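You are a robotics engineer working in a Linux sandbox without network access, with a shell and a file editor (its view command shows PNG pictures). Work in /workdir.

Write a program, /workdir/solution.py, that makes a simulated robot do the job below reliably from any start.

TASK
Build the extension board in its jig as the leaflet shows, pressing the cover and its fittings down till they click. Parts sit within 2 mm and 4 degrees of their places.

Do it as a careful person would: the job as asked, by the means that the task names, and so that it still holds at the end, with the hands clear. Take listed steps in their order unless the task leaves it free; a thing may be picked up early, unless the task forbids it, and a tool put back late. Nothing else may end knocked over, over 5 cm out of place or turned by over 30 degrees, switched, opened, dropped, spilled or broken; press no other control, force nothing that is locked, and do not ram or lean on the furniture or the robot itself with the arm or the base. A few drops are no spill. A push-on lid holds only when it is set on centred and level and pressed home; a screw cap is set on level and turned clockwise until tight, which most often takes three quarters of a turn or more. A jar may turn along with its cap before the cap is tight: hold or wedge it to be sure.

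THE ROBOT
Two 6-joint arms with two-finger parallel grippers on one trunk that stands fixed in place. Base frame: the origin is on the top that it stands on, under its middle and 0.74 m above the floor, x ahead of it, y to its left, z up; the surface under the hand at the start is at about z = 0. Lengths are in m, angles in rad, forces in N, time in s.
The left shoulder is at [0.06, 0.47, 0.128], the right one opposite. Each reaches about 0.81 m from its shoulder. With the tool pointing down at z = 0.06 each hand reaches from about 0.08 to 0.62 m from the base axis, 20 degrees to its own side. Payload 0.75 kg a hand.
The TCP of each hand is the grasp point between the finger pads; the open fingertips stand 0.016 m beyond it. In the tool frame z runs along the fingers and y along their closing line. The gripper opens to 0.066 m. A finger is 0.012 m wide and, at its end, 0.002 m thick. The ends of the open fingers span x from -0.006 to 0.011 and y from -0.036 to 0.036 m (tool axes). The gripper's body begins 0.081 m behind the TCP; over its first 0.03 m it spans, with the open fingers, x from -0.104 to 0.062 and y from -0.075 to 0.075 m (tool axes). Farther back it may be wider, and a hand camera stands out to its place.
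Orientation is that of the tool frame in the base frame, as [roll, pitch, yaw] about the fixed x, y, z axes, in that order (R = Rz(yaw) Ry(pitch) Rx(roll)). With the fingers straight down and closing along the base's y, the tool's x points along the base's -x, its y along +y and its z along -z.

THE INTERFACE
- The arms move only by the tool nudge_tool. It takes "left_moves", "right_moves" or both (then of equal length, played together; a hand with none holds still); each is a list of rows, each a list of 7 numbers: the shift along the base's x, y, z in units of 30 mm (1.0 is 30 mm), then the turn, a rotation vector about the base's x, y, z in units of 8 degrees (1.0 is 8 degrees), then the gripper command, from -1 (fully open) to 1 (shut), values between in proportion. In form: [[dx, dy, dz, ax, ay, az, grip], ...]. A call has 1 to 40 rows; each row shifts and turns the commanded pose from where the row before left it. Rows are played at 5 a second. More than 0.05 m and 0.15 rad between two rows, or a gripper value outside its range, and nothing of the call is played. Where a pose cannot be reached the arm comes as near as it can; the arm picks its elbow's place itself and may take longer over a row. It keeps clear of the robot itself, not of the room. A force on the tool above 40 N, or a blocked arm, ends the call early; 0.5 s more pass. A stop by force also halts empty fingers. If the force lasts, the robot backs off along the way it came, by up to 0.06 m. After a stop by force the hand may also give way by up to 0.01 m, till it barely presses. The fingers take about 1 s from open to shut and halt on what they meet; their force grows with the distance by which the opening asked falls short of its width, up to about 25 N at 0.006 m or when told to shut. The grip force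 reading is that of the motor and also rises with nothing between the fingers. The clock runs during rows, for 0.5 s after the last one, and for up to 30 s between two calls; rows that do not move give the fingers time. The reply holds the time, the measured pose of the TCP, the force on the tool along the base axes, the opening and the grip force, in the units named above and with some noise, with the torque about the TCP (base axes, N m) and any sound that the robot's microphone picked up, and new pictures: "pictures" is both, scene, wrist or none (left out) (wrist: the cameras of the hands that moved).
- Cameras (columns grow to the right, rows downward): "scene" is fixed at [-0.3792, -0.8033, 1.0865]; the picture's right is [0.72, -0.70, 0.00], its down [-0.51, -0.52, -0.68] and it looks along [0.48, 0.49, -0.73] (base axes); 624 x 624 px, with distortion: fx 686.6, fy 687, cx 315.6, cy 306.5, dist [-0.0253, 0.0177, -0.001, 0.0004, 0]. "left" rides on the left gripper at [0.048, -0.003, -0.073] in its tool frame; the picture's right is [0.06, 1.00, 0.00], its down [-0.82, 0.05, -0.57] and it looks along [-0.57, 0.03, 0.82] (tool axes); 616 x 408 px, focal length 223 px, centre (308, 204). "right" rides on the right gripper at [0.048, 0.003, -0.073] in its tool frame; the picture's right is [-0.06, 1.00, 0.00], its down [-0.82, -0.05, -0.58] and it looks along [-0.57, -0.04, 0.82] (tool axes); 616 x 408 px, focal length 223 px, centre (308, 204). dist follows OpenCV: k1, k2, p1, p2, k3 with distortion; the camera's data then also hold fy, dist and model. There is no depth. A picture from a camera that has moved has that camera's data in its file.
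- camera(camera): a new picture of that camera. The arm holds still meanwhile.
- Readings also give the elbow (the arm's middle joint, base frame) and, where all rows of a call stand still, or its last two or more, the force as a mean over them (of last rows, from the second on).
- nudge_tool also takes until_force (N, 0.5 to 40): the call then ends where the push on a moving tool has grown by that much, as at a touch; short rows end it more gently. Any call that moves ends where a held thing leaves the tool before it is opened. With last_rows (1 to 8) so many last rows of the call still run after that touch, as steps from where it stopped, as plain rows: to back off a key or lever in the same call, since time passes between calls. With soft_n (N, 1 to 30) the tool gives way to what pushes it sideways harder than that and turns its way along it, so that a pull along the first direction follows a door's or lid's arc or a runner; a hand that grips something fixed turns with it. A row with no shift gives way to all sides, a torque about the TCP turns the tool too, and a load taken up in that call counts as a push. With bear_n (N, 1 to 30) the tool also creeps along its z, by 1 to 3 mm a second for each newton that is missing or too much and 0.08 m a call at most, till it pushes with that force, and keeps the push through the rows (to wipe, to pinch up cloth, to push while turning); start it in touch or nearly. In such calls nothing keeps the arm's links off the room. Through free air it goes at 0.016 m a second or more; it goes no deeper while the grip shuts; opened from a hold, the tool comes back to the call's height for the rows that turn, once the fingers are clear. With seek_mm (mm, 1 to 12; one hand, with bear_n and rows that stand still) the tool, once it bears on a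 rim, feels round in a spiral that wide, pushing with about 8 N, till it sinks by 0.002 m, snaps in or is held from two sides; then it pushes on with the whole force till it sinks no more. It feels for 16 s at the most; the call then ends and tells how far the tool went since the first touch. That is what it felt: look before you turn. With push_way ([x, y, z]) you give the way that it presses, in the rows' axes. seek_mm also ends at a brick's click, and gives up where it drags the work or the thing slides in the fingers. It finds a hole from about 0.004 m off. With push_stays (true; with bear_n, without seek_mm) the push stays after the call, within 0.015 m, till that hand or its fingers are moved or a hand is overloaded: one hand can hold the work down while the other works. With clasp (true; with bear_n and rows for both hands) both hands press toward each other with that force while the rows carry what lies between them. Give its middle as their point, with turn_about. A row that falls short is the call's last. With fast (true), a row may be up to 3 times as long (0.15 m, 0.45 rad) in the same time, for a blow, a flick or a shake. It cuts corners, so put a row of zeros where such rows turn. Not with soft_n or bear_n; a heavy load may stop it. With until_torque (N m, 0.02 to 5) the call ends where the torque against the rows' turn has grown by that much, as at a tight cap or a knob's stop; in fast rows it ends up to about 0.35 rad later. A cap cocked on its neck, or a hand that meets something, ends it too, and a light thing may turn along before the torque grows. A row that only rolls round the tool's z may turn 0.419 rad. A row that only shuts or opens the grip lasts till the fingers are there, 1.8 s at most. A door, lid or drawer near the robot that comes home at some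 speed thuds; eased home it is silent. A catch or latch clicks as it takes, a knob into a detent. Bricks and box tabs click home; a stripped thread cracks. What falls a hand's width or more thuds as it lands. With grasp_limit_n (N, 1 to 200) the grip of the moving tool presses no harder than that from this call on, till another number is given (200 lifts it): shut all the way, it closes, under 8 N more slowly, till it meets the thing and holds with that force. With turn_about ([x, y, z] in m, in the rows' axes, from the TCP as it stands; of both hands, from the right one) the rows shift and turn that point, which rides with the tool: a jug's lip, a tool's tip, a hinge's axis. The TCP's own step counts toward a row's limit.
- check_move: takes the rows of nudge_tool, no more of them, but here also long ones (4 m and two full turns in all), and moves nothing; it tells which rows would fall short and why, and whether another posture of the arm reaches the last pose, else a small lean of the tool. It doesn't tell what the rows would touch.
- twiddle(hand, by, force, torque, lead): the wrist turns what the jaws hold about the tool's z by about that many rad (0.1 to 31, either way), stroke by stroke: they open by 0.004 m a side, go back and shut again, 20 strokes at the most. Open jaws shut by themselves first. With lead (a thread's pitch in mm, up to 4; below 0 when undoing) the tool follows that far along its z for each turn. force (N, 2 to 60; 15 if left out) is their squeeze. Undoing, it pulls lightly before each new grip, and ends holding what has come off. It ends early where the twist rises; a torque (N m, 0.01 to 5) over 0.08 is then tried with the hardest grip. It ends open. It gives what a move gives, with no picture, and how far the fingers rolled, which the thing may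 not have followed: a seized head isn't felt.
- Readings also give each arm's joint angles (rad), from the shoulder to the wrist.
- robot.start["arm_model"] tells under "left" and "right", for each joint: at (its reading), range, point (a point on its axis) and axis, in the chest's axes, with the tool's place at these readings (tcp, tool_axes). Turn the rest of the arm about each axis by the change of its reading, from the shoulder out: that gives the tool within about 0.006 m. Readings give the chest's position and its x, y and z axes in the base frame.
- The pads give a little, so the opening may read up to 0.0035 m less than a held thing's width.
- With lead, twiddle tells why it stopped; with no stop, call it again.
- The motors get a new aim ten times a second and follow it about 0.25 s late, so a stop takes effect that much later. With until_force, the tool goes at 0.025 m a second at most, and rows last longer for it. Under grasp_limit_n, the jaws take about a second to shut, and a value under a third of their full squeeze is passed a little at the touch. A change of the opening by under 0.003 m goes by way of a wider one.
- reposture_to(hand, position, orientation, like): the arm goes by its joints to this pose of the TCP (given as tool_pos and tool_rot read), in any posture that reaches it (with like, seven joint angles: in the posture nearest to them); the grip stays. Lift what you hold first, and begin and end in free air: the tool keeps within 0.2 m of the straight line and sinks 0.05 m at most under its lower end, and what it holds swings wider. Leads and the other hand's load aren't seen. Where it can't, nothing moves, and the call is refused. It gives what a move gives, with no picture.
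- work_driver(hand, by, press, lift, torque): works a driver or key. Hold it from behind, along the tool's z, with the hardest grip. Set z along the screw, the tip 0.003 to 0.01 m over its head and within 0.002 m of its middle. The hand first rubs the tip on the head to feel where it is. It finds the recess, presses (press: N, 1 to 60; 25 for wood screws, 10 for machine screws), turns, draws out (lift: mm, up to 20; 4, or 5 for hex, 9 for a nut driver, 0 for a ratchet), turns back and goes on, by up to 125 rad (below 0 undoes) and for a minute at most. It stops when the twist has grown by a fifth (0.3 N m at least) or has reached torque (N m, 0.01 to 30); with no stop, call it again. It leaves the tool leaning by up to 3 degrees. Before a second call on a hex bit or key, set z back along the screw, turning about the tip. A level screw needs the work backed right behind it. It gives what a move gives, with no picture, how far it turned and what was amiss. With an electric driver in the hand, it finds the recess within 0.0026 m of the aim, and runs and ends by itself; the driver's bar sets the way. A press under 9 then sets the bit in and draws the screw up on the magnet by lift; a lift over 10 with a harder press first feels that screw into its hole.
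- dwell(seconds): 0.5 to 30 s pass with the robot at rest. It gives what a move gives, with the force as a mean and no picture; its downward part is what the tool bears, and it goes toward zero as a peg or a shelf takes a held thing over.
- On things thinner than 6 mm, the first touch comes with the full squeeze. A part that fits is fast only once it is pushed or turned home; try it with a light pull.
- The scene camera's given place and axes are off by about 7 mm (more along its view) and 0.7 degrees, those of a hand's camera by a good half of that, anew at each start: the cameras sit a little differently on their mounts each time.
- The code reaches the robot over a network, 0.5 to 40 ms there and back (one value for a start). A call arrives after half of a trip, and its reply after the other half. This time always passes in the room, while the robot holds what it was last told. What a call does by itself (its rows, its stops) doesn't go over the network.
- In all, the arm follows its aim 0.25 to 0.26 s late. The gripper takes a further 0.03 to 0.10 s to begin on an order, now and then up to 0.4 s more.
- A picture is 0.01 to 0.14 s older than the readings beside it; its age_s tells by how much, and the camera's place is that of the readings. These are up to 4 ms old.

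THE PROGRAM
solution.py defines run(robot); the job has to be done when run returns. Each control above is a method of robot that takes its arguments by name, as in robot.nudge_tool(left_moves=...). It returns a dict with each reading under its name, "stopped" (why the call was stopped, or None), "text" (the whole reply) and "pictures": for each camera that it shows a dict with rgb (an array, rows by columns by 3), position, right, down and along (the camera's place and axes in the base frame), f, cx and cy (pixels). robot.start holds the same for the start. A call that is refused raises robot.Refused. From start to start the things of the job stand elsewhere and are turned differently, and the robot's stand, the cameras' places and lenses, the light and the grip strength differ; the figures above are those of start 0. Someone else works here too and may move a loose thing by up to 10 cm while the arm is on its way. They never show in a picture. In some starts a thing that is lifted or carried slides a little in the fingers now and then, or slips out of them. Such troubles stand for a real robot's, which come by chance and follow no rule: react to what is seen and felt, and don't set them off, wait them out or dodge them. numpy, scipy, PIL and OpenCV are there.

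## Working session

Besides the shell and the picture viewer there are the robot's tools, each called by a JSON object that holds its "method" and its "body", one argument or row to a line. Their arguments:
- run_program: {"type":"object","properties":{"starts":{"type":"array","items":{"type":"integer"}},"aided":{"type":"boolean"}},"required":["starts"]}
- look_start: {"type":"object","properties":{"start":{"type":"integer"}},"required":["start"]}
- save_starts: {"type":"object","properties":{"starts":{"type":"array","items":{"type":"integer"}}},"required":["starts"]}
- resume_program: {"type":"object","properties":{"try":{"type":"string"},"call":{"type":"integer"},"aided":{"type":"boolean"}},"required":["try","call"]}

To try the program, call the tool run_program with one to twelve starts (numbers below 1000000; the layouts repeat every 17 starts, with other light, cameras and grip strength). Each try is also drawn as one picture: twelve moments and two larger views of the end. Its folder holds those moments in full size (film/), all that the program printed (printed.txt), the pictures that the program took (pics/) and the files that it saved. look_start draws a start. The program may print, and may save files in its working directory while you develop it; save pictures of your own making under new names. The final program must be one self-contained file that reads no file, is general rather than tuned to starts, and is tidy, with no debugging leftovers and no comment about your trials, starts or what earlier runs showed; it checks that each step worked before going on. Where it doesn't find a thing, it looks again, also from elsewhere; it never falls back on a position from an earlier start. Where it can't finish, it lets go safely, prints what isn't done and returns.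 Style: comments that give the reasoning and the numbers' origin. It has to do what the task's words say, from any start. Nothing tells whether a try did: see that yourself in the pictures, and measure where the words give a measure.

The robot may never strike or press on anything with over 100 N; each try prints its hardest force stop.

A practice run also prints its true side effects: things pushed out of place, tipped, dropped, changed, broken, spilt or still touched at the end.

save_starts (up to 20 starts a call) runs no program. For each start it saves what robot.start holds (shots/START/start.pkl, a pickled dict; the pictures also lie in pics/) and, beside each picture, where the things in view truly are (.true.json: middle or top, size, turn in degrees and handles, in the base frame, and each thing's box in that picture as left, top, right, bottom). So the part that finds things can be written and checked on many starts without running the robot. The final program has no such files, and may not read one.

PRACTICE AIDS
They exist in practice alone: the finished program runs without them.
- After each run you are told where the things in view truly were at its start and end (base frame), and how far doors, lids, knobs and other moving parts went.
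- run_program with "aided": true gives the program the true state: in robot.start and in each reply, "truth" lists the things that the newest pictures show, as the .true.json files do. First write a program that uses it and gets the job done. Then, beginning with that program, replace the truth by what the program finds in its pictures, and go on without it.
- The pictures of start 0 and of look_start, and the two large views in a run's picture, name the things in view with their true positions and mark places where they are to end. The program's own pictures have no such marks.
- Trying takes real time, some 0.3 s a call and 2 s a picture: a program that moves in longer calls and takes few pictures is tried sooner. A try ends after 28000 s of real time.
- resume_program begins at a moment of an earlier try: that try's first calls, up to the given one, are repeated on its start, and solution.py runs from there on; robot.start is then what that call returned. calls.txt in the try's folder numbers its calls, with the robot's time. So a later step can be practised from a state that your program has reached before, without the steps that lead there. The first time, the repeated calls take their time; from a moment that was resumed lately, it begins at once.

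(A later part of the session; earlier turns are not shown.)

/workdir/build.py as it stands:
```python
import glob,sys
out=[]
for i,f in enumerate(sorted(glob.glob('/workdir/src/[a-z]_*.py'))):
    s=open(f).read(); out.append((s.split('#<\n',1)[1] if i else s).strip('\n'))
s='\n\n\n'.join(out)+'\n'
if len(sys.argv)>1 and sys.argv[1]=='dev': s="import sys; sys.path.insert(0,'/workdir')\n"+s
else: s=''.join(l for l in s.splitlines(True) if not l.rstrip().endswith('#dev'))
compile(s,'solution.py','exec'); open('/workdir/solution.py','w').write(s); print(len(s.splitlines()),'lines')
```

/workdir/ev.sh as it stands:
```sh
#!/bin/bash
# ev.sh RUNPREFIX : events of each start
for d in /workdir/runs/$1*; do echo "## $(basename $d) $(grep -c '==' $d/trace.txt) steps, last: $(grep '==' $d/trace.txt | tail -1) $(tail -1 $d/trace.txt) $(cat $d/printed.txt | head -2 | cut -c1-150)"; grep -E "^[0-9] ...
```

{"method": "run_program", "body": {
  "starts": [17,19,20,21,22,23],
  "aided": true
}}

```text
start 17: the program ran to its end; ended at 903 s after 373 calls; force stops 0; side effects: none; picture: runs/022_start17/film.png
truly, at the start (base frame, m): white lower shell middle [0.281, 0.282, 0.011], turned -90.0 degrees; red contact strip middle [0.29, -0.361, 0.017], turned -87.0 degrees; green contact strip middle [0.322, -0.359, 0.017], turned -87.0 degrees; black contact strip middle [0.214, -0.405, 0.012], turned -87.0 degrees; terminal block middle [0.113, 0.043, 0.01], turned 57.0 degrees; blue cover middle [0.371, -0.031, 0.014], turned 99.0 degrees; socket insert middle [0.413, -0.527, 0.01], turned 1.0 degrees; socket insert middle [0.033, -0.188, 0.01], turned 9.0 degrees; socket insert middle [0.436, -0.344, 0.01], turned -104.0 degrees; socket insert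 middle [0.568, -0.358, 0.01], turned -127.0 degrees; switch module middle [0.214, 0.3, 0.011], turned -31.0 degrees; fuse holder middle [0.408, 0.237, 0.011], turned 43.0 degrees; pilot lens middle [0.401, 0.491, 0.01], turned -99.0 degrees; strip stand middle [0.29, -0.361, 0.006], turned -87.0 degrees; leaflet middle [0.565, -0.043, 0.133], turned -90.0 degrees; small parts stand middle [0.355, 0.345, 0.007], turned -90.0 degrees
truly, at the end (base frame, m): white lower shell middle [0.25, -0.024, 0.021], turned -90.0 degrees; blue cover middle [0.25, -0.025, 0.036], turned -90.0 degrees; socket insert middle [0.25, -0.032, 0.049], turned -90.0 degrees; socket insert middle [0.25, -0.078, 0.049], turned -90.0 degrees; socket insert middle [0.25, -0.124, 0.049], turned -90.0 degrees; socket insert middle [0.25, 0.014, 0.049], turned -90.0 degrees; switch module middle [0.251, 0.054, 0.05], turned -90.0 degrees; fuse holder middle [0.237, 0.084, 0.052], turned 148.0 degrees; pilot lens middle [0.264, 0.084, 0.051], turned -58.0 degrees; strip stand middle [0.287, -0.361, 0.006], turned -87.0 degrees; small parts stand middle [0.355, 0.345, 0.007], turned -90.0 degrees

start 19: the program ran to its end; ended at 910 s after 364 calls; force stops 0; side effects: none; picture: runs/022_start19/film.png
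truly, at the start (base frame, m): white lower shell middle [0.222, 0.299, 0.011], turned -101.0 degrees; red contact strip middle [0.371, -0.49, 0.012], turned -21.0 degrees; green contact strip middle [0.363, -0.275, 0.017], turned -90.0 degrees; black contact strip middle [0.085, -0.266, 0.012], turned 75.0 degrees; terminal block middle [0.201, 0.082, 0.01], turned 115.0 degrees; blue cover middle [0.435, -0.025, 0.014], turned -96.0 degrees; socket insert middle [0.094, -0.072, 0.01], turned 169.0 degrees; socket insert middle [0.425, -0.224, 0.01], turned 89.0 degrees; socket insert middle [0.61, -0.306, 0.01], turned 98.0 degrees; socket insert middle [0.555, -0.24, 0.01], turned -107.0 degrees; switch module middle [0.512, 0.389, 0.011], turned 26.0 degrees; fuse holder middle [0.365, 0.176, 0.011], turned 136.0 degrees; pilot lens middle [0.343, 0.264, 0.01], turned 51.0 degrees; strip stand middle [0.33, -0.275, 0.006], turned -90.0 degrees; leaflet middle [0.617, 0.042, 0.133], turned -89.0 degrees; small parts stand middle [0.405, 0.395, 0.007], turned -90.0 degrees
truly, at the end (base frame, m): white lower shell middle [0.3, 0.027, 0.021], turned -90.0 degrees; blue cover middle [0.3, 0.025, 0.036], turned -90.0 degrees; socket insert middle [0.3, 0.064, 0.049], turned -90.0 degrees; socket insert middle [0.301, -0.074, 0.049], turned -90.0 degrees; socket insert middle [0.301, 0.018, 0.049], turned -90.0 degrees; socket insert middle [0.301, -0.028, 0.049], turned -90.0 degrees; switch module middle [0.301, 0.104, 0.051], turned -90.0 degrees; fuse holder middle [0.365, 0.176, 0.011], turned 136.0 degrees; pilot lens middle [0.314, 0.134, 0.051], turned 160.0 degrees; small parts stand middle [0.405, 0.395, 0.007], turned -90.0 degrees; strip stand middle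 [0.327, -0.275, 0.006], turned -90.0 degrees
Stopped because the fuse holder is not where it was. Not built in: fuse holder

start 20: the program ran to its end; ended at 721 s after 197 calls; force stops 0; side effects: none; picture: runs/022_start20/film.png
truly, at the start (base frame, m): white lower shell middle [0.333, 0.354, 0.011], turned -88.0 degrees; red contact strip middle [0.33, -0.275, 0.017], turned -90.0 degrees; green contact strip middle [0.363, -0.275, 0.017], turned -90.0 degrees; black contact strip middle [0.129, -0.244, 0.012], turned 106.0 degrees; terminal block middle [0.127, 0.169, 0.01], turned 163.0 degrees; blue cover middle [0.411, -0.019, 0.014], turned 96.0 degrees; socket insert middle [0.588, -0.245, 0.01], turned -81.0 degrees; socket insert middle [0.323, -0.439, 0.01], turned 41.0 degrees; socket insert middle [0.361, -0.522, 0.01], turned 166.0 degrees; socket insert middle [0.583, -0.335, 0.01], turned 47.0 degrees; switch module middle [0.401, 0.23, 0.011], turned 166.0 degrees; fuse holder middle [0.173, 0.264, 0.011], turned -30.0 degrees; pilot lens middle [0.408, 0.328, 0.01], turned 3.0 degrees; leaflet middle [0.621, 0.138, 0.133], turned -90.0 degrees; strip stand middle [0.33, -0.275, 0.006], turned -90.0 degrees; small parts stand middle [0.405, 0.395, 0.007], turned -90.0 degrees
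truly, at the end (base frame, m): white lower shell middle [0.301, 0.026, 0.021], turned -90.0 degrees; red contact strip middle [0.285, -0.005, 0.026], turned -90.0 degrees; green contact strip middle [0.301, -0.006, 0.026], turned -90.0 degrees; black contact strip middle [0.317, -0.005, 0.026], turned -90.0 degrees; terminal block middle [0.3, 0.117, 0.024], turned 90.0 degrees; blue cover middle [0.411, -0.019, 0.014], turned 96.0 degrees; socket insert middle [0.588, -0.245, 0.01], turned -81.0 degrees; socket insert middle [0.323, -0.439, 0.01], turned 41.0 degrees; socket insert middle [0.361, -0.522, 0.01], turned 166.0 degrees; socket insert middle [0.583, -0.335, 0.01], turned 47.0 degrees; switch module middle [0.401, 0.23, 0.011], turned 166.0 degrees; pilot lens middle [0.408, 0.328, 0.01], turned 3.0 degrees; small parts stand middle [0.405, 0.395, 0.007], turned -90.0 degrees; strip stand middle [0.328, -0.276, 0.006], turned -90.0 degrees
Stopped because the cover is not where it was. Not built in: cover, socket, socket, socket, socket, switch, pilot lens, fuse holder

start 21: the program ran to its end; ended at 1025 s after 401 calls; force stops 0; side effects: none; picture: runs/022_start21/film.png
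truly, at the start (base frame, m): white lower shell middle [0.155, 0.265, 0.011], turned -115.0 degrees; red contact strip middle [0.168, -0.335, 0.012], turned -130.0 degrees; green contact strip middle [0.303, -0.547, 0.012], turned -174.0 degrees; black contact strip middle [0.473, -0.174, 0.012], turned 98.0 degrees; terminal block middle [0.288, 0.138, 0.01], turned 163.0 degrees; blue cover middle [0.407, -0.067, 0.014], turned -92.0 degrees; socket insert middle [0.178, -0.13, 0.01], turned 94.0 degrees; socket insert middle [0.521, -0.36, 0.01], turned 37.0 degrees; socket insert middle [0.471, -0.579, 0.01], turned -73.0 degrees; socket insert middle [0.601, -0.423, 0.01], turned -172.0 degrees; switch module middle [0.477, 0.327, 0.011], turned -57.0 degrees; fuse holder middle [0.337, 0.171, 0.011], turned 70.0 degrees; pilot lens middle [0.237, -0.012, 0.01], turned 112.0 degrees; strip stand middle [0.33, -0.375, 0.006], turned -90.0 degrees; leaflet middle [0.613, -0.038, 0.133], turned -92.0 degrees; small parts stand middle [0.405, 0.295, 0.007], turned -90.0 degrees
truly, at the end (base frame, m): white lower shell middle [0.3, -0.073, 0.021], turned -90.0 degrees; blue cover middle [0.3, -0.075, 0.036], turned -90.0 degrees; socket insert middle [0.301, -0.128, 0.049], turned -90.0 degrees; socket insert middle [0.3, -0.082, 0.049], turned -90.0 degrees; socket insert middle [0.301, -0.174, 0.049], turned -90.0 degrees; socket insert middle [0.3, -0.036, 0.049], turned -90.0 degrees; switch module middle [0.301, 0.004, 0.05], turned -90.0 degrees; fuse holder middle [0.287, 0.034, 0.052], turned 40.0 degrees; pilot lens middle [0.314, 0.034, 0.051], turned 175.0 degrees; strip stand middle [0.33, -0.375, 0.006], turned -90.0 degrees; small parts stand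 middle [0.405, 0.295, 0.007], turned -90.0 degrees; white tray middle [0.235, 0.82, 0.013], turned -90.0 degrees

start 22: the program ran to its end; ended at 232 s after 79 calls; force stops 0; side effects: none; picture: runs/022_start22/film.png
truly, at the start (base frame, m): white lower shell middle [0.331, 0.301, 0.011], turned -93.0 degrees; red contact strip middle [0.134, -0.303, 0.012], turned 90.0 degrees; green contact strip middle [0.363, -0.375, 0.017], turned -90.0 degrees; black contact strip middle [0.421, -0.517, 0.012], turned 180.0 degrees; terminal block middle [0.519, 0.222, 0.01], turned -2.0 degrees; blue cover middle [0.429, -0.076, 0.014], turned 86.0 degrees; socket insert middle [0.545, -0.38, 0.01], turned 5.0 degrees; socket insert middle [0.434, -0.278, 0.01], turned -86.0 degrees; socket insert middle [0.451, -0.382, 0.01], turned 62.0 degrees; socket insert middle [0.506, -0.564, 0.01], turned -86.0 degrees; switch module middle [0.199, 0.234, 0.011], turned -130.0 degrees; fuse holder middle [0.207, 0.136, 0.011], turned -52.0 degrees; pilot lens middle [0.524, 0.336, 0.01], turned -61.0 degrees; strip stand middle [0.33, -0.375, 0.006], turned -90.0 degrees; leaflet middle [0.601, -0.04, 0.133], turned -87.0 degrees; small parts stand middle [0.405, 0.295, 0.007], turned -90.0 degrees
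truly, at the end (base frame, m): white lower shell middle [0.299, -0.073, 0.021], turned -90.0 degrees; red contact strip middle [0.134, -0.303, 0.012], turned 90.0 degrees; green contact strip middle [0.363, -0.375, 0.017], turned -90.0 degrees; black contact strip middle [0.421, -0.517, 0.012], turned 180.0 degrees; blue cover middle [0.429, -0.076, 0.014], turned 86.0 degrees; socket insert middle [0.545, -0.38, 0.01], turned 5.0 degrees; socket insert middle [0.434, -0.278, 0.01], turned -86.0 degrees; socket insert middle [0.451, -0.382, 0.01], turned 62.0 degrees; socket insert middle [0.506, -0.564, 0.01], turned -86.0 degrees; switch module middle [0.199, 0.234, 0.011], turned -130.0 degrees; fuse holder middle [0.207, 0.136, 0.011], turned -52.0 degrees; strip stand middle [0.33, -0.375, 0.006], turned -90.0 degrees; small parts stand middle [0.405, 0.295, 0.007], turned -90.0 degrees; white tray middle [0.235, 0.82, 0.013], turned -90.0 degrees
Stopped because the fingers do not get down beside the red strip. Not built in: red strip, green strip, black strip, terminal block, cover, socket, socket, socket, socket, switch, pilot lens, fuse holder

start 23: the program ran to its end; ended at 849 s after 355 calls; force stops 0; side effects: none; picture: runs/022_start23/film.png
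truly, at the start (base frame, m): white lower shell middle [0.332, 0.338, 0.011], turned -91.0 degrees; red contact strip middle [0.355, -0.279, 0.017], turned -95.0 degrees; green contact strip middle [0.119, -0.193, 0.012], turned 57.0 degrees; black contact strip middle [0.322, -0.276, 0.017], turned -95.0 degrees; terminal block middle [0.299, 0.513, 0.01], turned -97.0 degrees; blue cover middle [0.401, 0.027, 0.014], turned -89.0 degrees; socket insert middle [0.112, -0.022, 0.01], turned -98.0 degrees; socket insert middle [0.27, -0.466, 0.01], turned -129.0 degrees; socket insert middle [0.458, -0.297, 0.01], turned 32.0 degrees; socket insert middle [0.549, -0.304, 0.01], turned 90.0 degrees; switch module middle [0.404, 0.311, 0.011], turned -89.0 degrees; fuse holder middle [0.397, 0.237, 0.011], turned 52.0 degrees; pilot lens middle [0.118, 0.178, 0.01], turned -113.0 degrees; strip stand middle [0.355, -0.279, 0.006], turned -95.0 degrees; leaflet middle [0.586, 0.007, 0.133], turned -96.0 degrees; small parts stand middle [0.405, 0.395, 0.007], turned -90.0 degrees
truly, at the end (base frame, m): white lower shell middle [0.3, 0.027, 0.021], turned -90.0 degrees; blue cover middle [0.3, 0.026, 0.036], turned -90.0 degrees; socket insert middle [0.3, 0.065, 0.049], turned -90.0 degrees; socket insert middle [0.3, -0.027, 0.049], turned -90.0 degrees; socket insert middle [0.3, 0.019, 0.049], turned -90.0 degrees; socket insert middle [0.3, -0.073, 0.049], turned -90.0 degrees; switch module middle [0.3, 0.105, 0.05], turned -90.0 degrees; fuse holder middle [0.287, 0.135, 0.052], turned 20.0 degrees; pilot lens middle [0.314, 0.135, 0.051], turned 17.0 degrees; small parts stand middle [0.405, 0.395, 0.007], turned -90.0 degrees; strip stand middle [0.353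, -0.279, 0.006], turned -95.0 degrees
```

View /workdir/runs/022_start21/film.png

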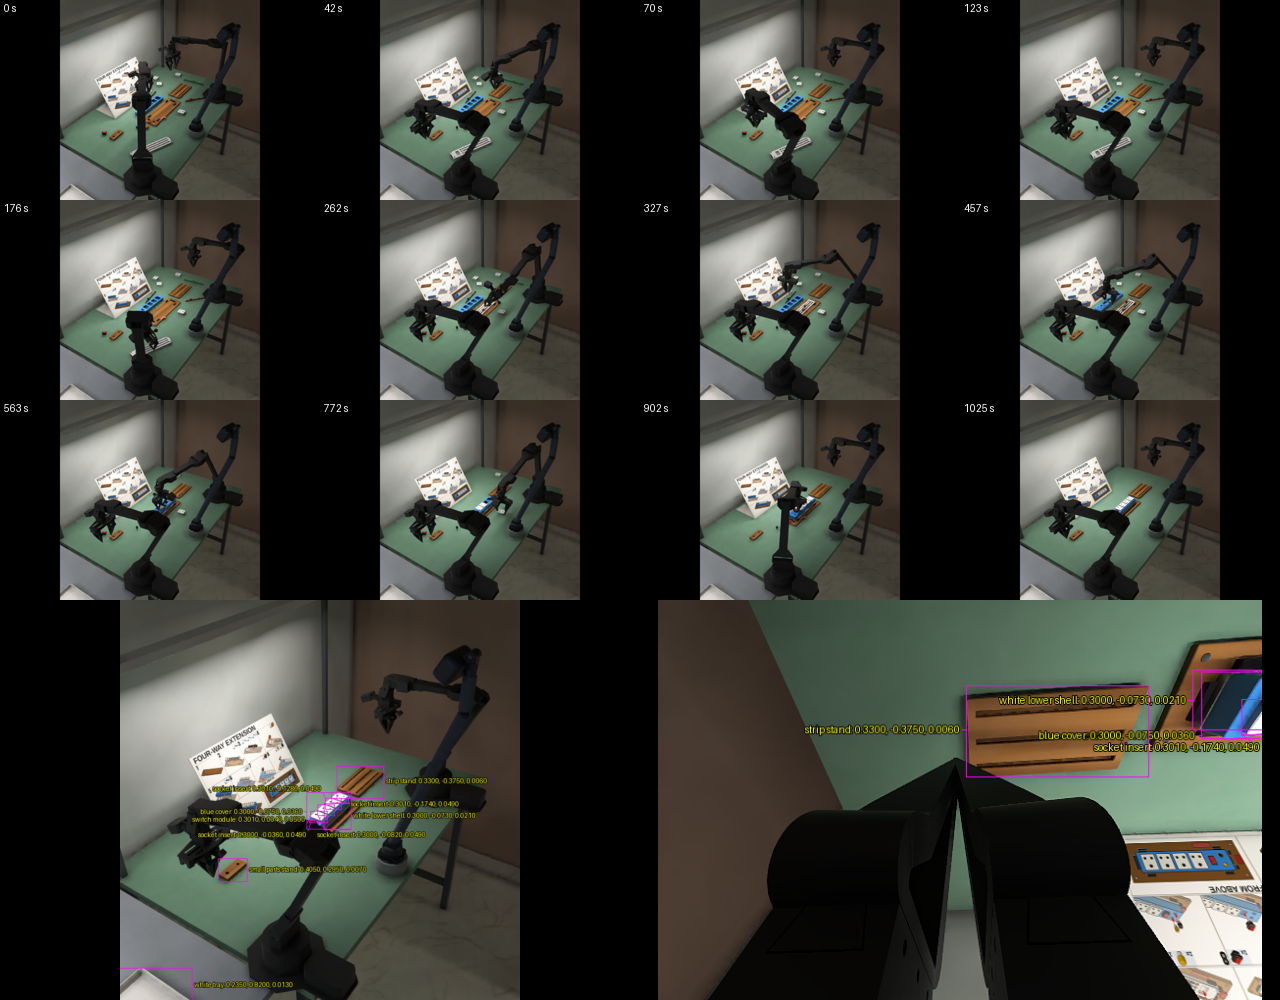

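```bash
cd /workdir; ./ev.sh 022 16 adrift
```

```text
## 022_start17 17 steps, last: 372 == end 896.80 373 end 86.55 
128 EV setback cover lift the right arm was stopped in row 6 (right hand): the held thing left the tool; the commanded pose is now the measured one
169 EV slid
273 EV slid
286 EV setback switch verify the switch does not lie in its place
298 EV slid
330 EV slid
## 022_start19 19 steps, last: 363 == end 905.30 364 end 79.28 Stopped because the fuse holder is not where it was. Not built in: fuse holder
2 lost to overlap fuse holder [365.2 170.3 0.0]
96 EV seek None (0.00 0.00 -0.00)
163 EV slid
227 EV slid
241 EV seek hand): it sank and bears again, or i (0.00 -0.00 -0.00)
251 EV slid
277 EV slid
314 EV seek and): it sank and bears again, or is (0.00 -0.00 -0.00)
346 EV setback fuse holder hover the fuse holder is not where it was
350 EV setback fuse holder hover the fuse holder is not where it was
355 EV setback fuse holder hover the fuse holder is not where it was
359 EV setback fuse holder hover the fuse holder is not where it was
363 EV setback fuse holder hover the fuse holder is not where it was
## 022_start20 12 steps, last: 196 == end 707.60 197 end 101.30 Stopped because the cover is not where it was. Not built in: cover, socket, socket, socket, socket, switch, pilot lens, fuse holder
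13 lost red strip 0.11 0 [324.8 -278.7 5.0]
88 EV seek hand): it sank and bears again, or i (-0.00 -0.00 -0.01)
110 EV seek None (-0.00 -0.00 -0.00)
157 lost cover 0.12 0.62 [410.0 -23.3 0.0]
157 EV setback cover hover the cover is not where it was
162 lost cover 0.21 0.79 [410.1 -22.6 0.0]
162 EV setback cover hover the cover is not where it was
176 lost cover -0.19 0.78 [410.3 -23.6 0.0]
176 EV setback cover hover the cover is not where it was
186 lost cover -0.29 0.78 [410.2 -23.6 0.0]
186 EV setback cover hover the cover is not where it was
196 lost cover -0.29 0.79 [410.2 -23.6 0.0]
196 EV setback cover hover the cover is not where it was
## 022_start21 16 steps, last: 400 == end 1018.60 401 end 103.02 
63 EV slid
69 EV seek hand): it sank and bears again, or i (-0.00 -0.00 -0.01)
174 EV slid
185 EV seek None (-0.00 -0.00 0.00)
185 EV blocked socket
194 EV seek None (0.00 -0.00 0.00)
194 EV blocked socket
205 EV seek None (-0.00 -0.00 -0.00)
205 EV blocked socket
206 EV setback socket insert the socket does not go in
385 EV slid
## 022_start22 8 steps, last: 78 == end 160.10 79 end 28.81 Stopped because the fingers do not get down beside the red strip. Not built in: red strip, green strip, black strip, terminal block, cover, socket, so
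39 EV seek None (-0.00 0.00 -0.00)
48 EV setback red strip descend the fingers do not get down beside the red strip
55 EV setback red strip descend the fingers do not get down beside the red strip
63 EV setback red strip descend the fingers do not get down beside the red strip
71 EV setback red strip descend the fingers do not get down beside the red strip
78 EV setback red strip descend the fingers do not get down beside the red strip
## 022_start23 16 steps, last: 354 == end 844.50 355 end 73.84 
10 lost black strip 0.20 1.00 [312.6 -274.6 5.0]
34 EV slid
43 EV seek None (-0.00 0.00 -0.00)
66 EV seek hand): it sank and bears again, or i (0.00 -0.00 -0.01)
189 lost socket -0.60 1.00 [451.1 -297.2 0.0]
189 EV setback socket hover the socket is not where it was
263 EV seek hand): it sank and bears again, or i (-0.00 -0.00 -0.01)
283 EV slid
336 EV slid
```

```bash
cd /workdir && ls && wc -l src/* && cat build.py && ls runs 2>/dev/null | tail -8; ls -d */ 
```

```text
__pycache__
b1.py
b2.py
b3.py
b4.py
build.py
bundle.py
c1.py
closeset.pkl
crop.py
cs.py
d1.py
d2.py
d3.py
d4.py
d5.py
data.py
dev.py
ed.py
ev.sh
f1.py
f2.py
g1.py
g2.py
g3.py
g4.py
j1.py
j2.py
j3.py
k1.py
k2.py
k3.py
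k4.py
kin0.py
l1.py
lay.py
lg.py
m1.py
m2.py
m3.py
mkset.py
mont.py
old
p1.py
pics
pm.py
q1.py
q2.py
q3.py
q4.py
r_small.py
r_strip.py
refine.py
runs
rv.py
s1.py
shots
side.py
sideset.pkl
sl.py
solution.py
src
start0
t1.py
t2.py
t3.py
v
vis.py
w1.py
w2.py
x1.py
x10.py
x11.py
x12.py
x13.py
x2.py
x3.py
x4.py
x5.py
x5r.py
x6.py
x6r.py
x7.py
x8.py
x9.py
      0 src/__pycache__
     80 src/a_geom.py
     84 src/b_mesh.py
    189 src/c_models.py
    256 src/d_vision.py
     38 src/e_kinematics.py
    222 src/f_arm.py
     69 src/g_calibration.py
    288 src/h_room.py
    204 src/i_search.py
    306 src/j_lookout.py
    467 src/k_job.py
   2203 total
__pycache__/
old/
pics/
runs/
shots/
src/
start0/
v/wc: src/__pycache__: Is a directory
```

```bash
cd /workdir && cat src/k_job*
```

```text
from j_lookout import *
#<
# ---------------------------------------------------------------------------------------------
# The job
# ---------------------------------------------------------------------------------------------

CELLS = np.stack(np.meshgrid(np.arange(-10, 670, 25), np.arange(-725, 740, 25), [10.0]), -1).reshape(-1, 3)
WORKABLE = 40  # a transfer that costs more would come within a millimetre or so of something


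class Job:
    def __init__(self, robot):
        self.arms, self.room = [Arm(robot, hand) for hand in ("left", "right")], Room()
        self.lookout, self.active = Lookout(self.arms, self.room), None
        self.unseen = np.ones(len(CELLS))  # how much each cell of the table is worth another look
        self.done = 0                      # how many of the steps
        self.latest = {}                   # each arm's last picture with nothing in its hand
        self.phase = 'start'  #dev

    # Getting about ---------------------------------------------------------------------------

    def travel(self, arm, goal, picture=False):
        if self.active not in (None, arm):
            self.park(self.active)
        self.active = arm
        points, skip = hand_points(arm.gap if arm.held else max(arm.gap, arm.opening)), []
        if arm.held:
            thing, in_tool = arm.held
            points, skip = np.vstack([points, carry(in_tool, load_points(thing.kind))]), [thing]
        arm.follow(plan_way(arm, arm.within_reach(goal), self.room.obstacles(skip), points), picture)

    def park(self, arm):
        """Straight ahead of its own base, an arm is clear of the other one and of the leaflet."""
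        self.travel(arm, pose((290, 480 * arm.side, 200), DOWN))
        self.active = None

    def rise(self, arm, height, picture=False):
        arm.move(arm.within_reach(raised(arm.tool, height)), picture=picture)

    # Looking ---------------------------------------------------------------------------------

    def coverage(self, camera, view):
        """How well each cell shows from there, with the gripper in the picture as in `view`."""
        uv = view.project(carry(inv(camera), CELLS))
        shown = np.mean([view.shows(uv + step) for step in ((0, 25), (0, -25), (25, 0), (-25, 0))], 0)
        return shown ** 2 * command(camera, CELLS) ** 2

    def look(self, arm, target=None):
        view = self.latest[arm] = arm.view()
        self.lookout.observe(view, target)
        self.unseen *= 1 - 0.8 * self.coverage(view.camera, view)
        return view

    def explore(self):
        """Takes the picture that shows most of what has been seen least."""
        self.phase = 'explore'  #dev
        obstacles, options = self.room.obstacles(), []
        # Till the leaflet is found, the hands stay farther back than they started.
        front = 600 if self.room.loose(LEAFLET) else 280
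        for arm, waist, radius, yaw in itertools.product(
                self.arms, range(-90, 31, 15), (230, 330, 430), range(0, 360, 45)):
            place = arm.shoulder * [1, 1, 0] + rot(Z * waist * DEG * arm.side) @ [radius, 0, 230]
            T = pose(place, rot(Z * yaw * DEG) @ DOWN)
            if place[0] < front and place[1] * arm.side > 60 and arm.spare(T) > 0.1:
                worth = self.unseen @ self.coverage(T @ arm.mount, self.latest[arm])
                options.append((worth * (1 if arm is self.active else 0.6), arm, T))
        for _, arm, T in sorted(options, key=lambda option: -option[0]):
            if obstacles.gaps(carry(T, hand_points(WIDEST))).min() > NEAR - 1:
                self.travel(arm, T, picture=True)
                self.look(arm)
                return

    def look_down(self, arm, place, height, yaw):
        """Brings the hand over a place, turned as nearly as can be by `yaw`, for a picture of it."""
        obstacles = self.room.obstacles()
        for turn in sorted(np.arange(-5, 7) * 30 * DEG, key=abs):
            T = pose(np.r_[place[:2], height], rot(Z * (yaw + turn)) @ DOWN) @ pose(-15 * X)
            T = arm.within_reach(T)
            if arm.spare(T) > 0.05 and obstacles.gaps(carry(T, hand_points(WIDEST))).min() > 12:
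                return self.travel(arm, T, picture=True)

    def look_across(self, T, kind, avoid=None):
        """Goes where the camera best shows the height of both ends of a part, and returns that arm.

        With `avoid`, the camera comes to stand at least 80 mm from that place.
        """
        half = (kind.mesh.high - kind.mesh.low) / 2
        axis = np.eye(3)[half[:2].argmax()]
        ends = carry(T, (kind.mesh.high + kind.mesh.low) / 2 + np.outer([-1, 1], axis * half))
        along, obstacles, options = (ends[1] - ends[0]) / np.linalg.norm(ends[1] - ends[0]), self.room.obstacles(), []
        for arm, yaw, lean, distance in itertools.product(self.arms, range(0, 360, 15), (0, 12, 24, 36), (125, 150, 190, 240)):
            # The part is to show in the upper half of the picture, which the fingers leave free.
            turn = pose(turn=rot(Z * yaw * DEG) @ DOWN @ rot(-Y * lean * DEG))
            tool = pose(ends.mean(0) - carry(turn @ arm.mount, distance * np.array([0, -0.33, 0.94]))) @ turn
            camera, view = tool @ arm.mount, self.latest[arm]
            uv, higher, farther = (view.project(carry(inv(camera), ends + step)) for step in (0, Z, along))
            a, b = higher - uv, farther - uv
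            worth = (np.abs(a[:, 0] * b[:, 1] - a[:, 1] * b[:, 0]) / np.linalg.norm(b, axis=1)).min()  # px for each mm
            if ((np.abs(uv - [308, 90]) < [270, 75]).all()
                    and (avoid is None or np.linalg.norm(camera[:3, 3] - avoid) > 80)):
                options.append((worth * (1 if arm is self.active else 0.6), arm, tool))
        for _, arm, tool in sorted(options, key=lambda option: -option[0]):
            points = carry(tool, hand_points(WIDEST))
            if (arm.spare(tool) > 0.12 and arm.spare(raised(tool, 30)) > 0.05 and points[:, 2].min() > CRUISE - 5
                    and obstacles.gaps(points).min() > NEAR - 3):
                arm.opening = WIDEST
                self.travel(arm, tool, picture=True)
                return arm
        self.look_down(self.active, T[:3, 3], 140, 0)
        return self.active

    def miss(self, place):
        """A thing has gone from this place: it was moved by up to 100 mm, or has fallen and bounced."""
        distance = np.linalg.norm((CELLS - place)[:, :2], axis=1)
        self.unseen = np.maximum(self.unseen, 0.02 + 5 * np.exp(-0.5 * (distance / 80) ** 2))

    def lacking(self, kinds):
        return [kind for kind in kinds if sum(thing.kind is kind for thing in self.room.things) < COUNTS[kind]]

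    def survey(self):
        for arm in self.arms:
            self.lookout.see_fingers(arm)
            self.look(arm)
            for opening in (40, 14):
                arm.grip(opening, picture=True)
                self.lookout.see_fingers(arm)
            self.latest[arm] = arm.view()
        for arm in self.arms:
            self.park(arm)
        for _ in range(20):
            if not self.lacking([JIG, LEAFLET]):
                break
            self.explore()
        else:
            raise Setback("the jig or the leaflet cannot be found")
        jig = self.lookout.jig
        for arm in self.arms:
            # Close views of the jig from two sides tie both arms to it.
            self.phase = 'jig'  #dev
            for aside, height, yaw in ((150, 190, 20), (130, 140, 70)):
                T = pose(jig.T[:3, 3] + [-20, aside * arm.side, height], rot(-Z * yaw * DEG * arm.side) @ DOWN)
                self.travel(arm, T, picture=True)
                self.look(arm)
        self.lookout.tied = True
        for _ in range(16):
            if not self.lacking([kind for kind, _ in STEPS]):
                break
            self.explore()

    # Picking up ------------------------------------------------------------------------------

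    def plan(self, thing, place, kept=None):
        """A transfer to its place if that can be done; else to a free spot, upright if possible."""
        kind, obstacles, best = thing.kind, self.room.obstacles([thing]), Transfer(np.inf, *[None] * 4)
        if thing.rest.upright and place is not None:
            turns = [flat(0, 0, 0, 2 * np.pi * k / kind.turns) for k in range(kind.turns)]
            best = plan_transfer(self.arms, thing, [self.lookout.board @ place @ turn for turn in turns], obstacles, kept)
        sides = [rest for rest in rests_of(kind) if abs(rest.T[2, 2]) < 0.5 and not thing.rest.upright]
        for rests in (rests_of(kind)[:1], sides):
            if best.cost > WORKABLE:
                spots = [T for rest in rests for T in self.room.free_spots(thing, rest)]
                other = plan_transfer(self.arms, thing, spots, obstacles, kept)
                best = other if other.cost < best.cost / 2 else best
        return best

    def choose(self, kind, place):
        for looks in range(25):
            things = sorted(self.room.loose(kind), key=lambda thing: -thing.merit)[:COUNTS[kind]]
            if things and (looks > 8 or not self.lacking([kind])):
                break
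            if looks == 2:
                self.lookout.fallen.add(kind)
            self.explore()
        else:
            raise Setback(f"the {kind.name} cannot be found")

        def urgency(thing):
            """One that lies on the board is in the way of the others. Else the most awkward goes
            first, while there is most room round its place."""
            if self.room.height(thing.T[None, :3, 3], kind)[0] > SHELL_TOP:
                return 1000 - np.linalg.norm((thing.T - self.lookout.board @ place)[:3, 3])
            cost = self.plan(thing, place).cost
            return cost if cost < WORKABLE else -min(cost, 1e9)

        return max(things, key=urgency) if len(things) > 1 else things[0]

    def approach(self, thing, place):
        """Looks at a thing from above, then from close by, planning anew after each picture."""
        kind, plan, view, wary = thing.kind, None, None, True
        if thing.doubt is not None or kind is SWITCH:  # a tilt, also the rocker's, shows only from the side
            self.phase = 'side'  #dev
            self.look(self.look_across(thing.T, kind), thing)
        for _ in range(10):
            if thing not in self.room.things:
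                self.miss(thing.T[:3, 3])
                raise Setback(f"the {kind.name} is not where it was")
            plan = self.plan(thing, place, plan)
            if plan.cost > (10 * WORKABLE if view else np.finfo(float).max):
                self.room.things.remove(thing)
                self.miss(thing.T[:3, 3])
                raise Setback(f"the {kind.name} cannot be taken where it lies")
            arm, T = plan.arm, thing.T @ plan.grasp.tool
            trace('plan', kind.name, arm.hand, plan.cost, plan.opening, thing.T[:3, 3], tw(inv(pose(turn=DOWN)) @ plan.grasp.tool), plan.target[:3, 3])  #dev
            if (T @ arm.mount)[2, 2] > -0.5:  # the camera would look along the table
                T = pose(carry(T, FINGERTIP), rot(Z * yaw_of(T @ pose(turn=DOWN))) @ DOWN) @ pose(-FINGERTIP)
            close = arm.within_reach(raised(T, headroom(thing, T) + 8))
            # The camera looks back past the fingers, so a long part shows whole only from ahead.
            high = arm.within_reach(raised(close, 42) if kind.radius < 100 else raised(close, 90) @ pose(60 * X))
            if arm.spare(high) < 0 or self.room.obstacles().gaps(carry(high, hand_points(WIDEST))).min() < 8:
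                high = arm.within_reach(raised(close, 42))
            is_high, is_close = (view and view.arm is arm and np.linalg.norm(off[:3]) < 18 and np.linalg.norm(off[3:]) < 10 * DEG
                                 for off in (to_twist(inv(station) @ arm.tool) for station in (high, close)))
            if is_close and (thing.confirmed[0] is view or not wary):
                return plan
            wary = wary and not is_close  # what the close picture does not confirm is looked at once more
            self.phase = 'close' if is_high else 'hover'  #dev
            arm.opening = plan.opening
            if is_high:
                arm.move(close, picture=True)
            else:
                self.travel(arm, high, picture=True)
            view = self.look(arm, thing)
            if not is_high and thing.confirmed[0] is not view and thing in self.room.things:
                self.room.things.remove(thing)
        raise Setback(f"the pictures disagree about the {kind.name}")

    def pick(self, thing, plan):
        kind, arm, grasp = thing.kind, plan.arm, plan.grasp
        goal = thing.T @ grasp.tool
        above = headroom(thing, goal)
        self.phase = 'descend'  #dev
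        arm.opening = plan.opening
        if np.linalg.norm(rotvec(inv(arm.tool)[:3, :3] @ goal[:3, :3])) > 12 * DEG:
            self.travel(arm, raised(goal, above + 25))
        arm.home_in(raised(goal, above + 4), 1, FINGERTIP)
        if arm.lower((arm.tool - goal)[2, 3]) > 3.5:
            raise Setback(f"the fingers do not get down beside the {kind.name}")
        arm.grip(0)
        trace('grasp', arm.gap, tw(inv(goal) @ arm.tool), truth_of(thing, arm.reply))  #dev
        if abs(arm.gap + 1 - grasp.width) > 2.5:  # the pads give by about 1 mm
            self.lookout.fallen.add(kind)
            raise Setback(f"the {kind.name} is not between the fingers")
        # The pads centre the part and lay it flat between them; the rest of the miss remains.
        tips = pose(FINGERTIP)
        miss = to_twist(inv(arm.tool @ tips) @ goal @ tips) * [1, 0, 1, 0, 1, 0]
        arm.held, arm.width = (thing, tips @ from_twist(miss) @ inv(grasp.tool @ tips)), arm.gap
        arm.anchor, thing.sighting, thing.distance = inv(arm.mount) @ arm.held[1], None, np.inf
        self.phase = 'lift'  #dev
        self.rise(arm, 35, picture=True)
        self.lookout.see_in_hand(arm)

    # Putting down ----------------------------------------------------------------------------

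    def let_go(self, arm):
        self.phase = 'open'  #dev
        arm.opening, arm.held = arm.gap, None
        arm.grip(min(arm.gap + 1 + LET_GO, WIDEST))

    def set_down(self, arm, target=None):
        """Puts the held part on the table, at `target` or at a free spot, to be taken afresh."""
        self.phase = 'aside'  #dev
        thing, in_tool = arm.held
        rests, obstacles = rests_of(thing.kind), self.room.obstacles([thing])
        if target is None:
            spots = self.room.free_spots(thing, thing.rest)
            costs = [strain(arm, T @ inv(in_tool)) + obstacles.crowding(carry(T @ inv(in_tool), hand_points(arm.gap + 8)))
                     + np.linalg.norm((T - thing.T)[:2, 3]) / 200 for T in spots]
            if min(costs, default=np.inf) == np.inf:
                raise Setback(f"there is no free spot for the {thing.kind.name}")
            target = spots[np.argmin(costs)]
        self.travel(arm, raised(target, 30) @ inv(in_tool), picture=True)
        self.lookout.see_in_hand(arm)
        goal = target @ inv(arm.held[1])
        arm.home_in(raised(goal, 7), 2.5)
        arm.lower((arm.tool - goal)[2, 3] + 0.5)
        self.let_go(arm)
        thing.rest = max(rests, key=lambda rest: rest.T[2, :3] @ target[2, :3])
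        x, y, _, yaw = thing.rest.place(thing.T)
        thing.T, thing.doubt, thing.lead = flat(x, y, 0, yaw) @ thing.rest.T, None, 0
        thing.distance = 300
        self.lookout.fallen.add(thing.kind)
        self.rise(arm, headroom(thing, arm.tool) + 25)

    def insert(self, arm, place):
        """Lowers the held part into its place, to just short of its catch if it has one."""
        thing, lookout = arm.held[0], self.lookout
        kind = thing.kind

        def over(height):
            return lookout.board @ raised(place, height) @ inv(arm.held[1])

        def offset():
            return (inv(lookout.board @ place) @ thing.T)[:3, 3]

        def inside():
            """On a rim it would stand higher by its depth; the measures are good to 2 mm or so."""
            return latched(arm.heard) or offset()[2] < min(kind.depth - 4.5, 4.5) and np.hypot(*offset()[:2]) < 4

        def take_aim(pushed=False):
            lookout.see_in_hand(arm, pushed)
            lookout.register(arm.view())

        self.phase = 'carry'  #dev
        self.travel(arm, over(kind.depth + 25), picture=True)
        take_aim()
        for attempt in range(3):
            self.phase = 'near'  #dev
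            arm.move(over(kind.depth + 11), picture=True)
            take_aim(pushed=attempt > 0)
            self.phase = 'insert'  #dev
            arm.home_in(over(kind.depth + 3.5), 0.35, arm.held[1][:3, 3])
            trace('over', tw(inv(lookout.board @ place) @ thing.T))  #dev
            arm.lower(offset()[2] - 2.5 * kind.clicks)
            trace('in', tw(inv(lookout.board @ place) @ thing.T), arm.heard.split(), truth_of(thing, arm.reply))  #dev
            if not inside():
                arm.seek()
                trace('in', tw(inv(lookout.board @ place) @ thing.T), arm.heard.split(), truth_of(thing, arm.reply))  #dev
            if inside():
                return
            trace('EV blocked', kind.name)  #dev
            self.rise(arm, 22)
        raise Setback(f"the {kind.name} does not go in")

    def press(self, arm, thing, turn):
        """Presses on a part with the shut fingers, ever harder, till it is heard to snap in."""
        self.phase = 'press'  #dev
        top = carry(thing.T, [-16 * (thing.kind is COVER), 0, thing.kind.top])  # a bar between two windows
        touch = pose(top, turn) @ pose(-FINGERTIP)
        if np.linalg.norm((touch - arm.tool)[:3, 3]) > 70 or arm is not self.active:
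            self.travel(arm, raised(touch, 25))
        arm.grip(0)
        arm.home_in(raised(touch, 7), 1)
        arm.lower((arm.tool - touch)[2, 3] - 2)
        aim = arm.aim
        for force in (3, 7, 11, 16, 0, 7, 16, 22):
            arm.play([arm.pushed(aim, force)], 2)
            trace('press', force, carry(inv(thing.T) @ arm.tool, FINGERTIP) - [0, 0, thing.kind.top], arm.heard.split())  #dev
            if latched(arm.heard):
                break
        arm.play([aim], 1)
        arm.move(arm.within_reach(raised(touch, 35)))

    def verify(self, arm, thing):
        """Whether a part lies in its place. If it has no click to prove that, it is seen from the side."""
        self.phase = 'verify'  #dev
        if thing.kind.clicks and self.lookout.in_place(arm.view(), thing):
            return True
        view = self.look_across(thing.T, thing.kind).view()
        return (self.lookout.in_place(view, thing)
                or self.lookout.in_place(self.look_across(thing.T, thing.kind, view.camera[:3, 3]).view(), thing))

    def seat(self, arm, thing, place):
        """Leaves a part in its place, checks that it lies there, and presses it home."""
        kind = thing.kind
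        self.let_go(arm)
        thing.seat, thing.T, left = place, self.lookout.board @ place, arm.tool
        try:
            self.phase = 'verify'  #dev
            self.rise(arm, headroom(thing, left) + 15, picture=kind.clicks)
            if not latched(arm.heard) and not self.verify(arm, thing):
                raise Setback(f"the {kind.name} does not lie in its place")
            if kind.clicks and not latched(arm.heard):
                self.press(arm, thing, left[:3, :3])
                if not latched(arm.heard):
                    raise Setback(f"the {kind.name} does not click")
        except Setback:
            thing.seat, thing.lead, thing.distance = None, 0, 300
            thing.doubt = reframe(thing.T, spread(2, min(np.degrees(4 / kind.radius), 8)))
            self.lookout.fallen.add(kind)
            raise

    # The steps -------------------------------------------------------------------------------

    def build_in(self, kind, place):
        thing = self.choose(kind, place)
        plan = self.approach(thing, place)
        self.pick(thing, plan)
        arm, seat = plan.arm, inv(self.lookout.board) @ plan.target
        if np.linalg.norm((seat - place)[:3, 3]) > 10:
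            self.set_down(arm, plan.target)
            raise Setback(f"the {kind.name} had to be put down and taken another way")
        place, arm.heard = turned_like(kind, place, seat), ""
        try:
            self.insert(arm, place)
        except Setback:
            # One that slips out just over its place may have dropped into it.
            if arm.holds() or np.linalg.norm((thing.T - self.lookout.board @ place)[:2, 3]) > 5:
                raise
        self.seat(arm, thing, place)
        if not self.room.loose(kind) or COUNTS[kind] == 1:
            self.lookout.fallen.discard(kind)
        if sum(other.kind is kind for other in self.room.built()) == COUNTS[kind]:
            self.room.things = [other for other in self.room.things if other not in self.room.loose(kind)]

    def recover(self):
        """Empties the hand, gets it clear and looks at what has become of the part."""
        self.phase = 'recover'  #dev
        arm = self.active
        if arm is None:
            return
        if arm.holds():
            self.rise(arm, 25)
            return self.set_down(arm)
        thing = arm.held and arm.held[0]
        if arm.opening == 0:
            self.let_go(arm)
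        self.rise(arm, max(75 - arm.tool[2, 3], 15))
        if thing:
            self.room.things.remove(thing)
            self.lookout.fallen.add(thing.kind)
            self.miss(thing.T[:3, 3])
            arm.opening = WIDEST
            for height, turn in ((130, 0), (170, QUARTER), (170, -QUARTER)):
                if self.lacking([thing.kind]):
                    self.look_down(arm, thing.T[:3, 3], height + thing.kind.radius / 2, yaw_of(arm.tool @ pose(turn=DOWN)) + turn)
                    self.look(arm)
        else:
            self.look(arm)

    def attempt(self, step, *arguments, tries=14):
        """Tries a step, recovering from each setback. Returns the last one if it never succeeds."""
        trouble = None
        tries = min(tries, 5)  #dev
        for _ in range(tries):
            trace('==', self.kind, self.arms[0].reply['time'])  #dev
            try:
                if trouble:
                    self.recover()
                return step(*arguments)
            except (Setback, self.arms[0].robot.Refused) as setback:
                trace('EV setback', self.kind, self.phase, setback)  #dev
                trouble = setback
        return trouble

    def stand_clear(self):
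        if self.active and self.active.held:
            self.recover()
        if self.active:
            self.park(self.active)

    def run(self):
        trouble = self.attempt(self.survey, tries=3)
        while not trouble and self.done < len(STEPS):
            self.kind = STEPS[self.done][0].name  #dev
            trouble = self.attempt(self.build_in, *STEPS[self.done])
            self.done += not trouble
        self.kind = 'end'  #dev
        self.attempt(self.stand_clear, tries=3)
        if trouble:
            print(f"Stopped because {trouble}. Not built in:", ", ".join(kind.name for kind, _ in STEPS[self.done:]))


def headroom(thing, tool):
    """How far the fingertips have to rise from a tool pose to be over a thing's top."""
    top = carry(thing.T, thing.kind.mesh.corners)[:, 2].max()
    return top - carry(tool, FINGERTIP)[2] + 5 * np.sin(tilt_of(tool))


def latched(heard):
    """A catch snaps as it takes, and pops if it lets go again."""
    return heard.rfind("snap") > heard.rfind("pop")


def run(robot):
    return devrun(robot, Job)  #dev
    Job(robot).run()
from dev import devrun  #dev
```

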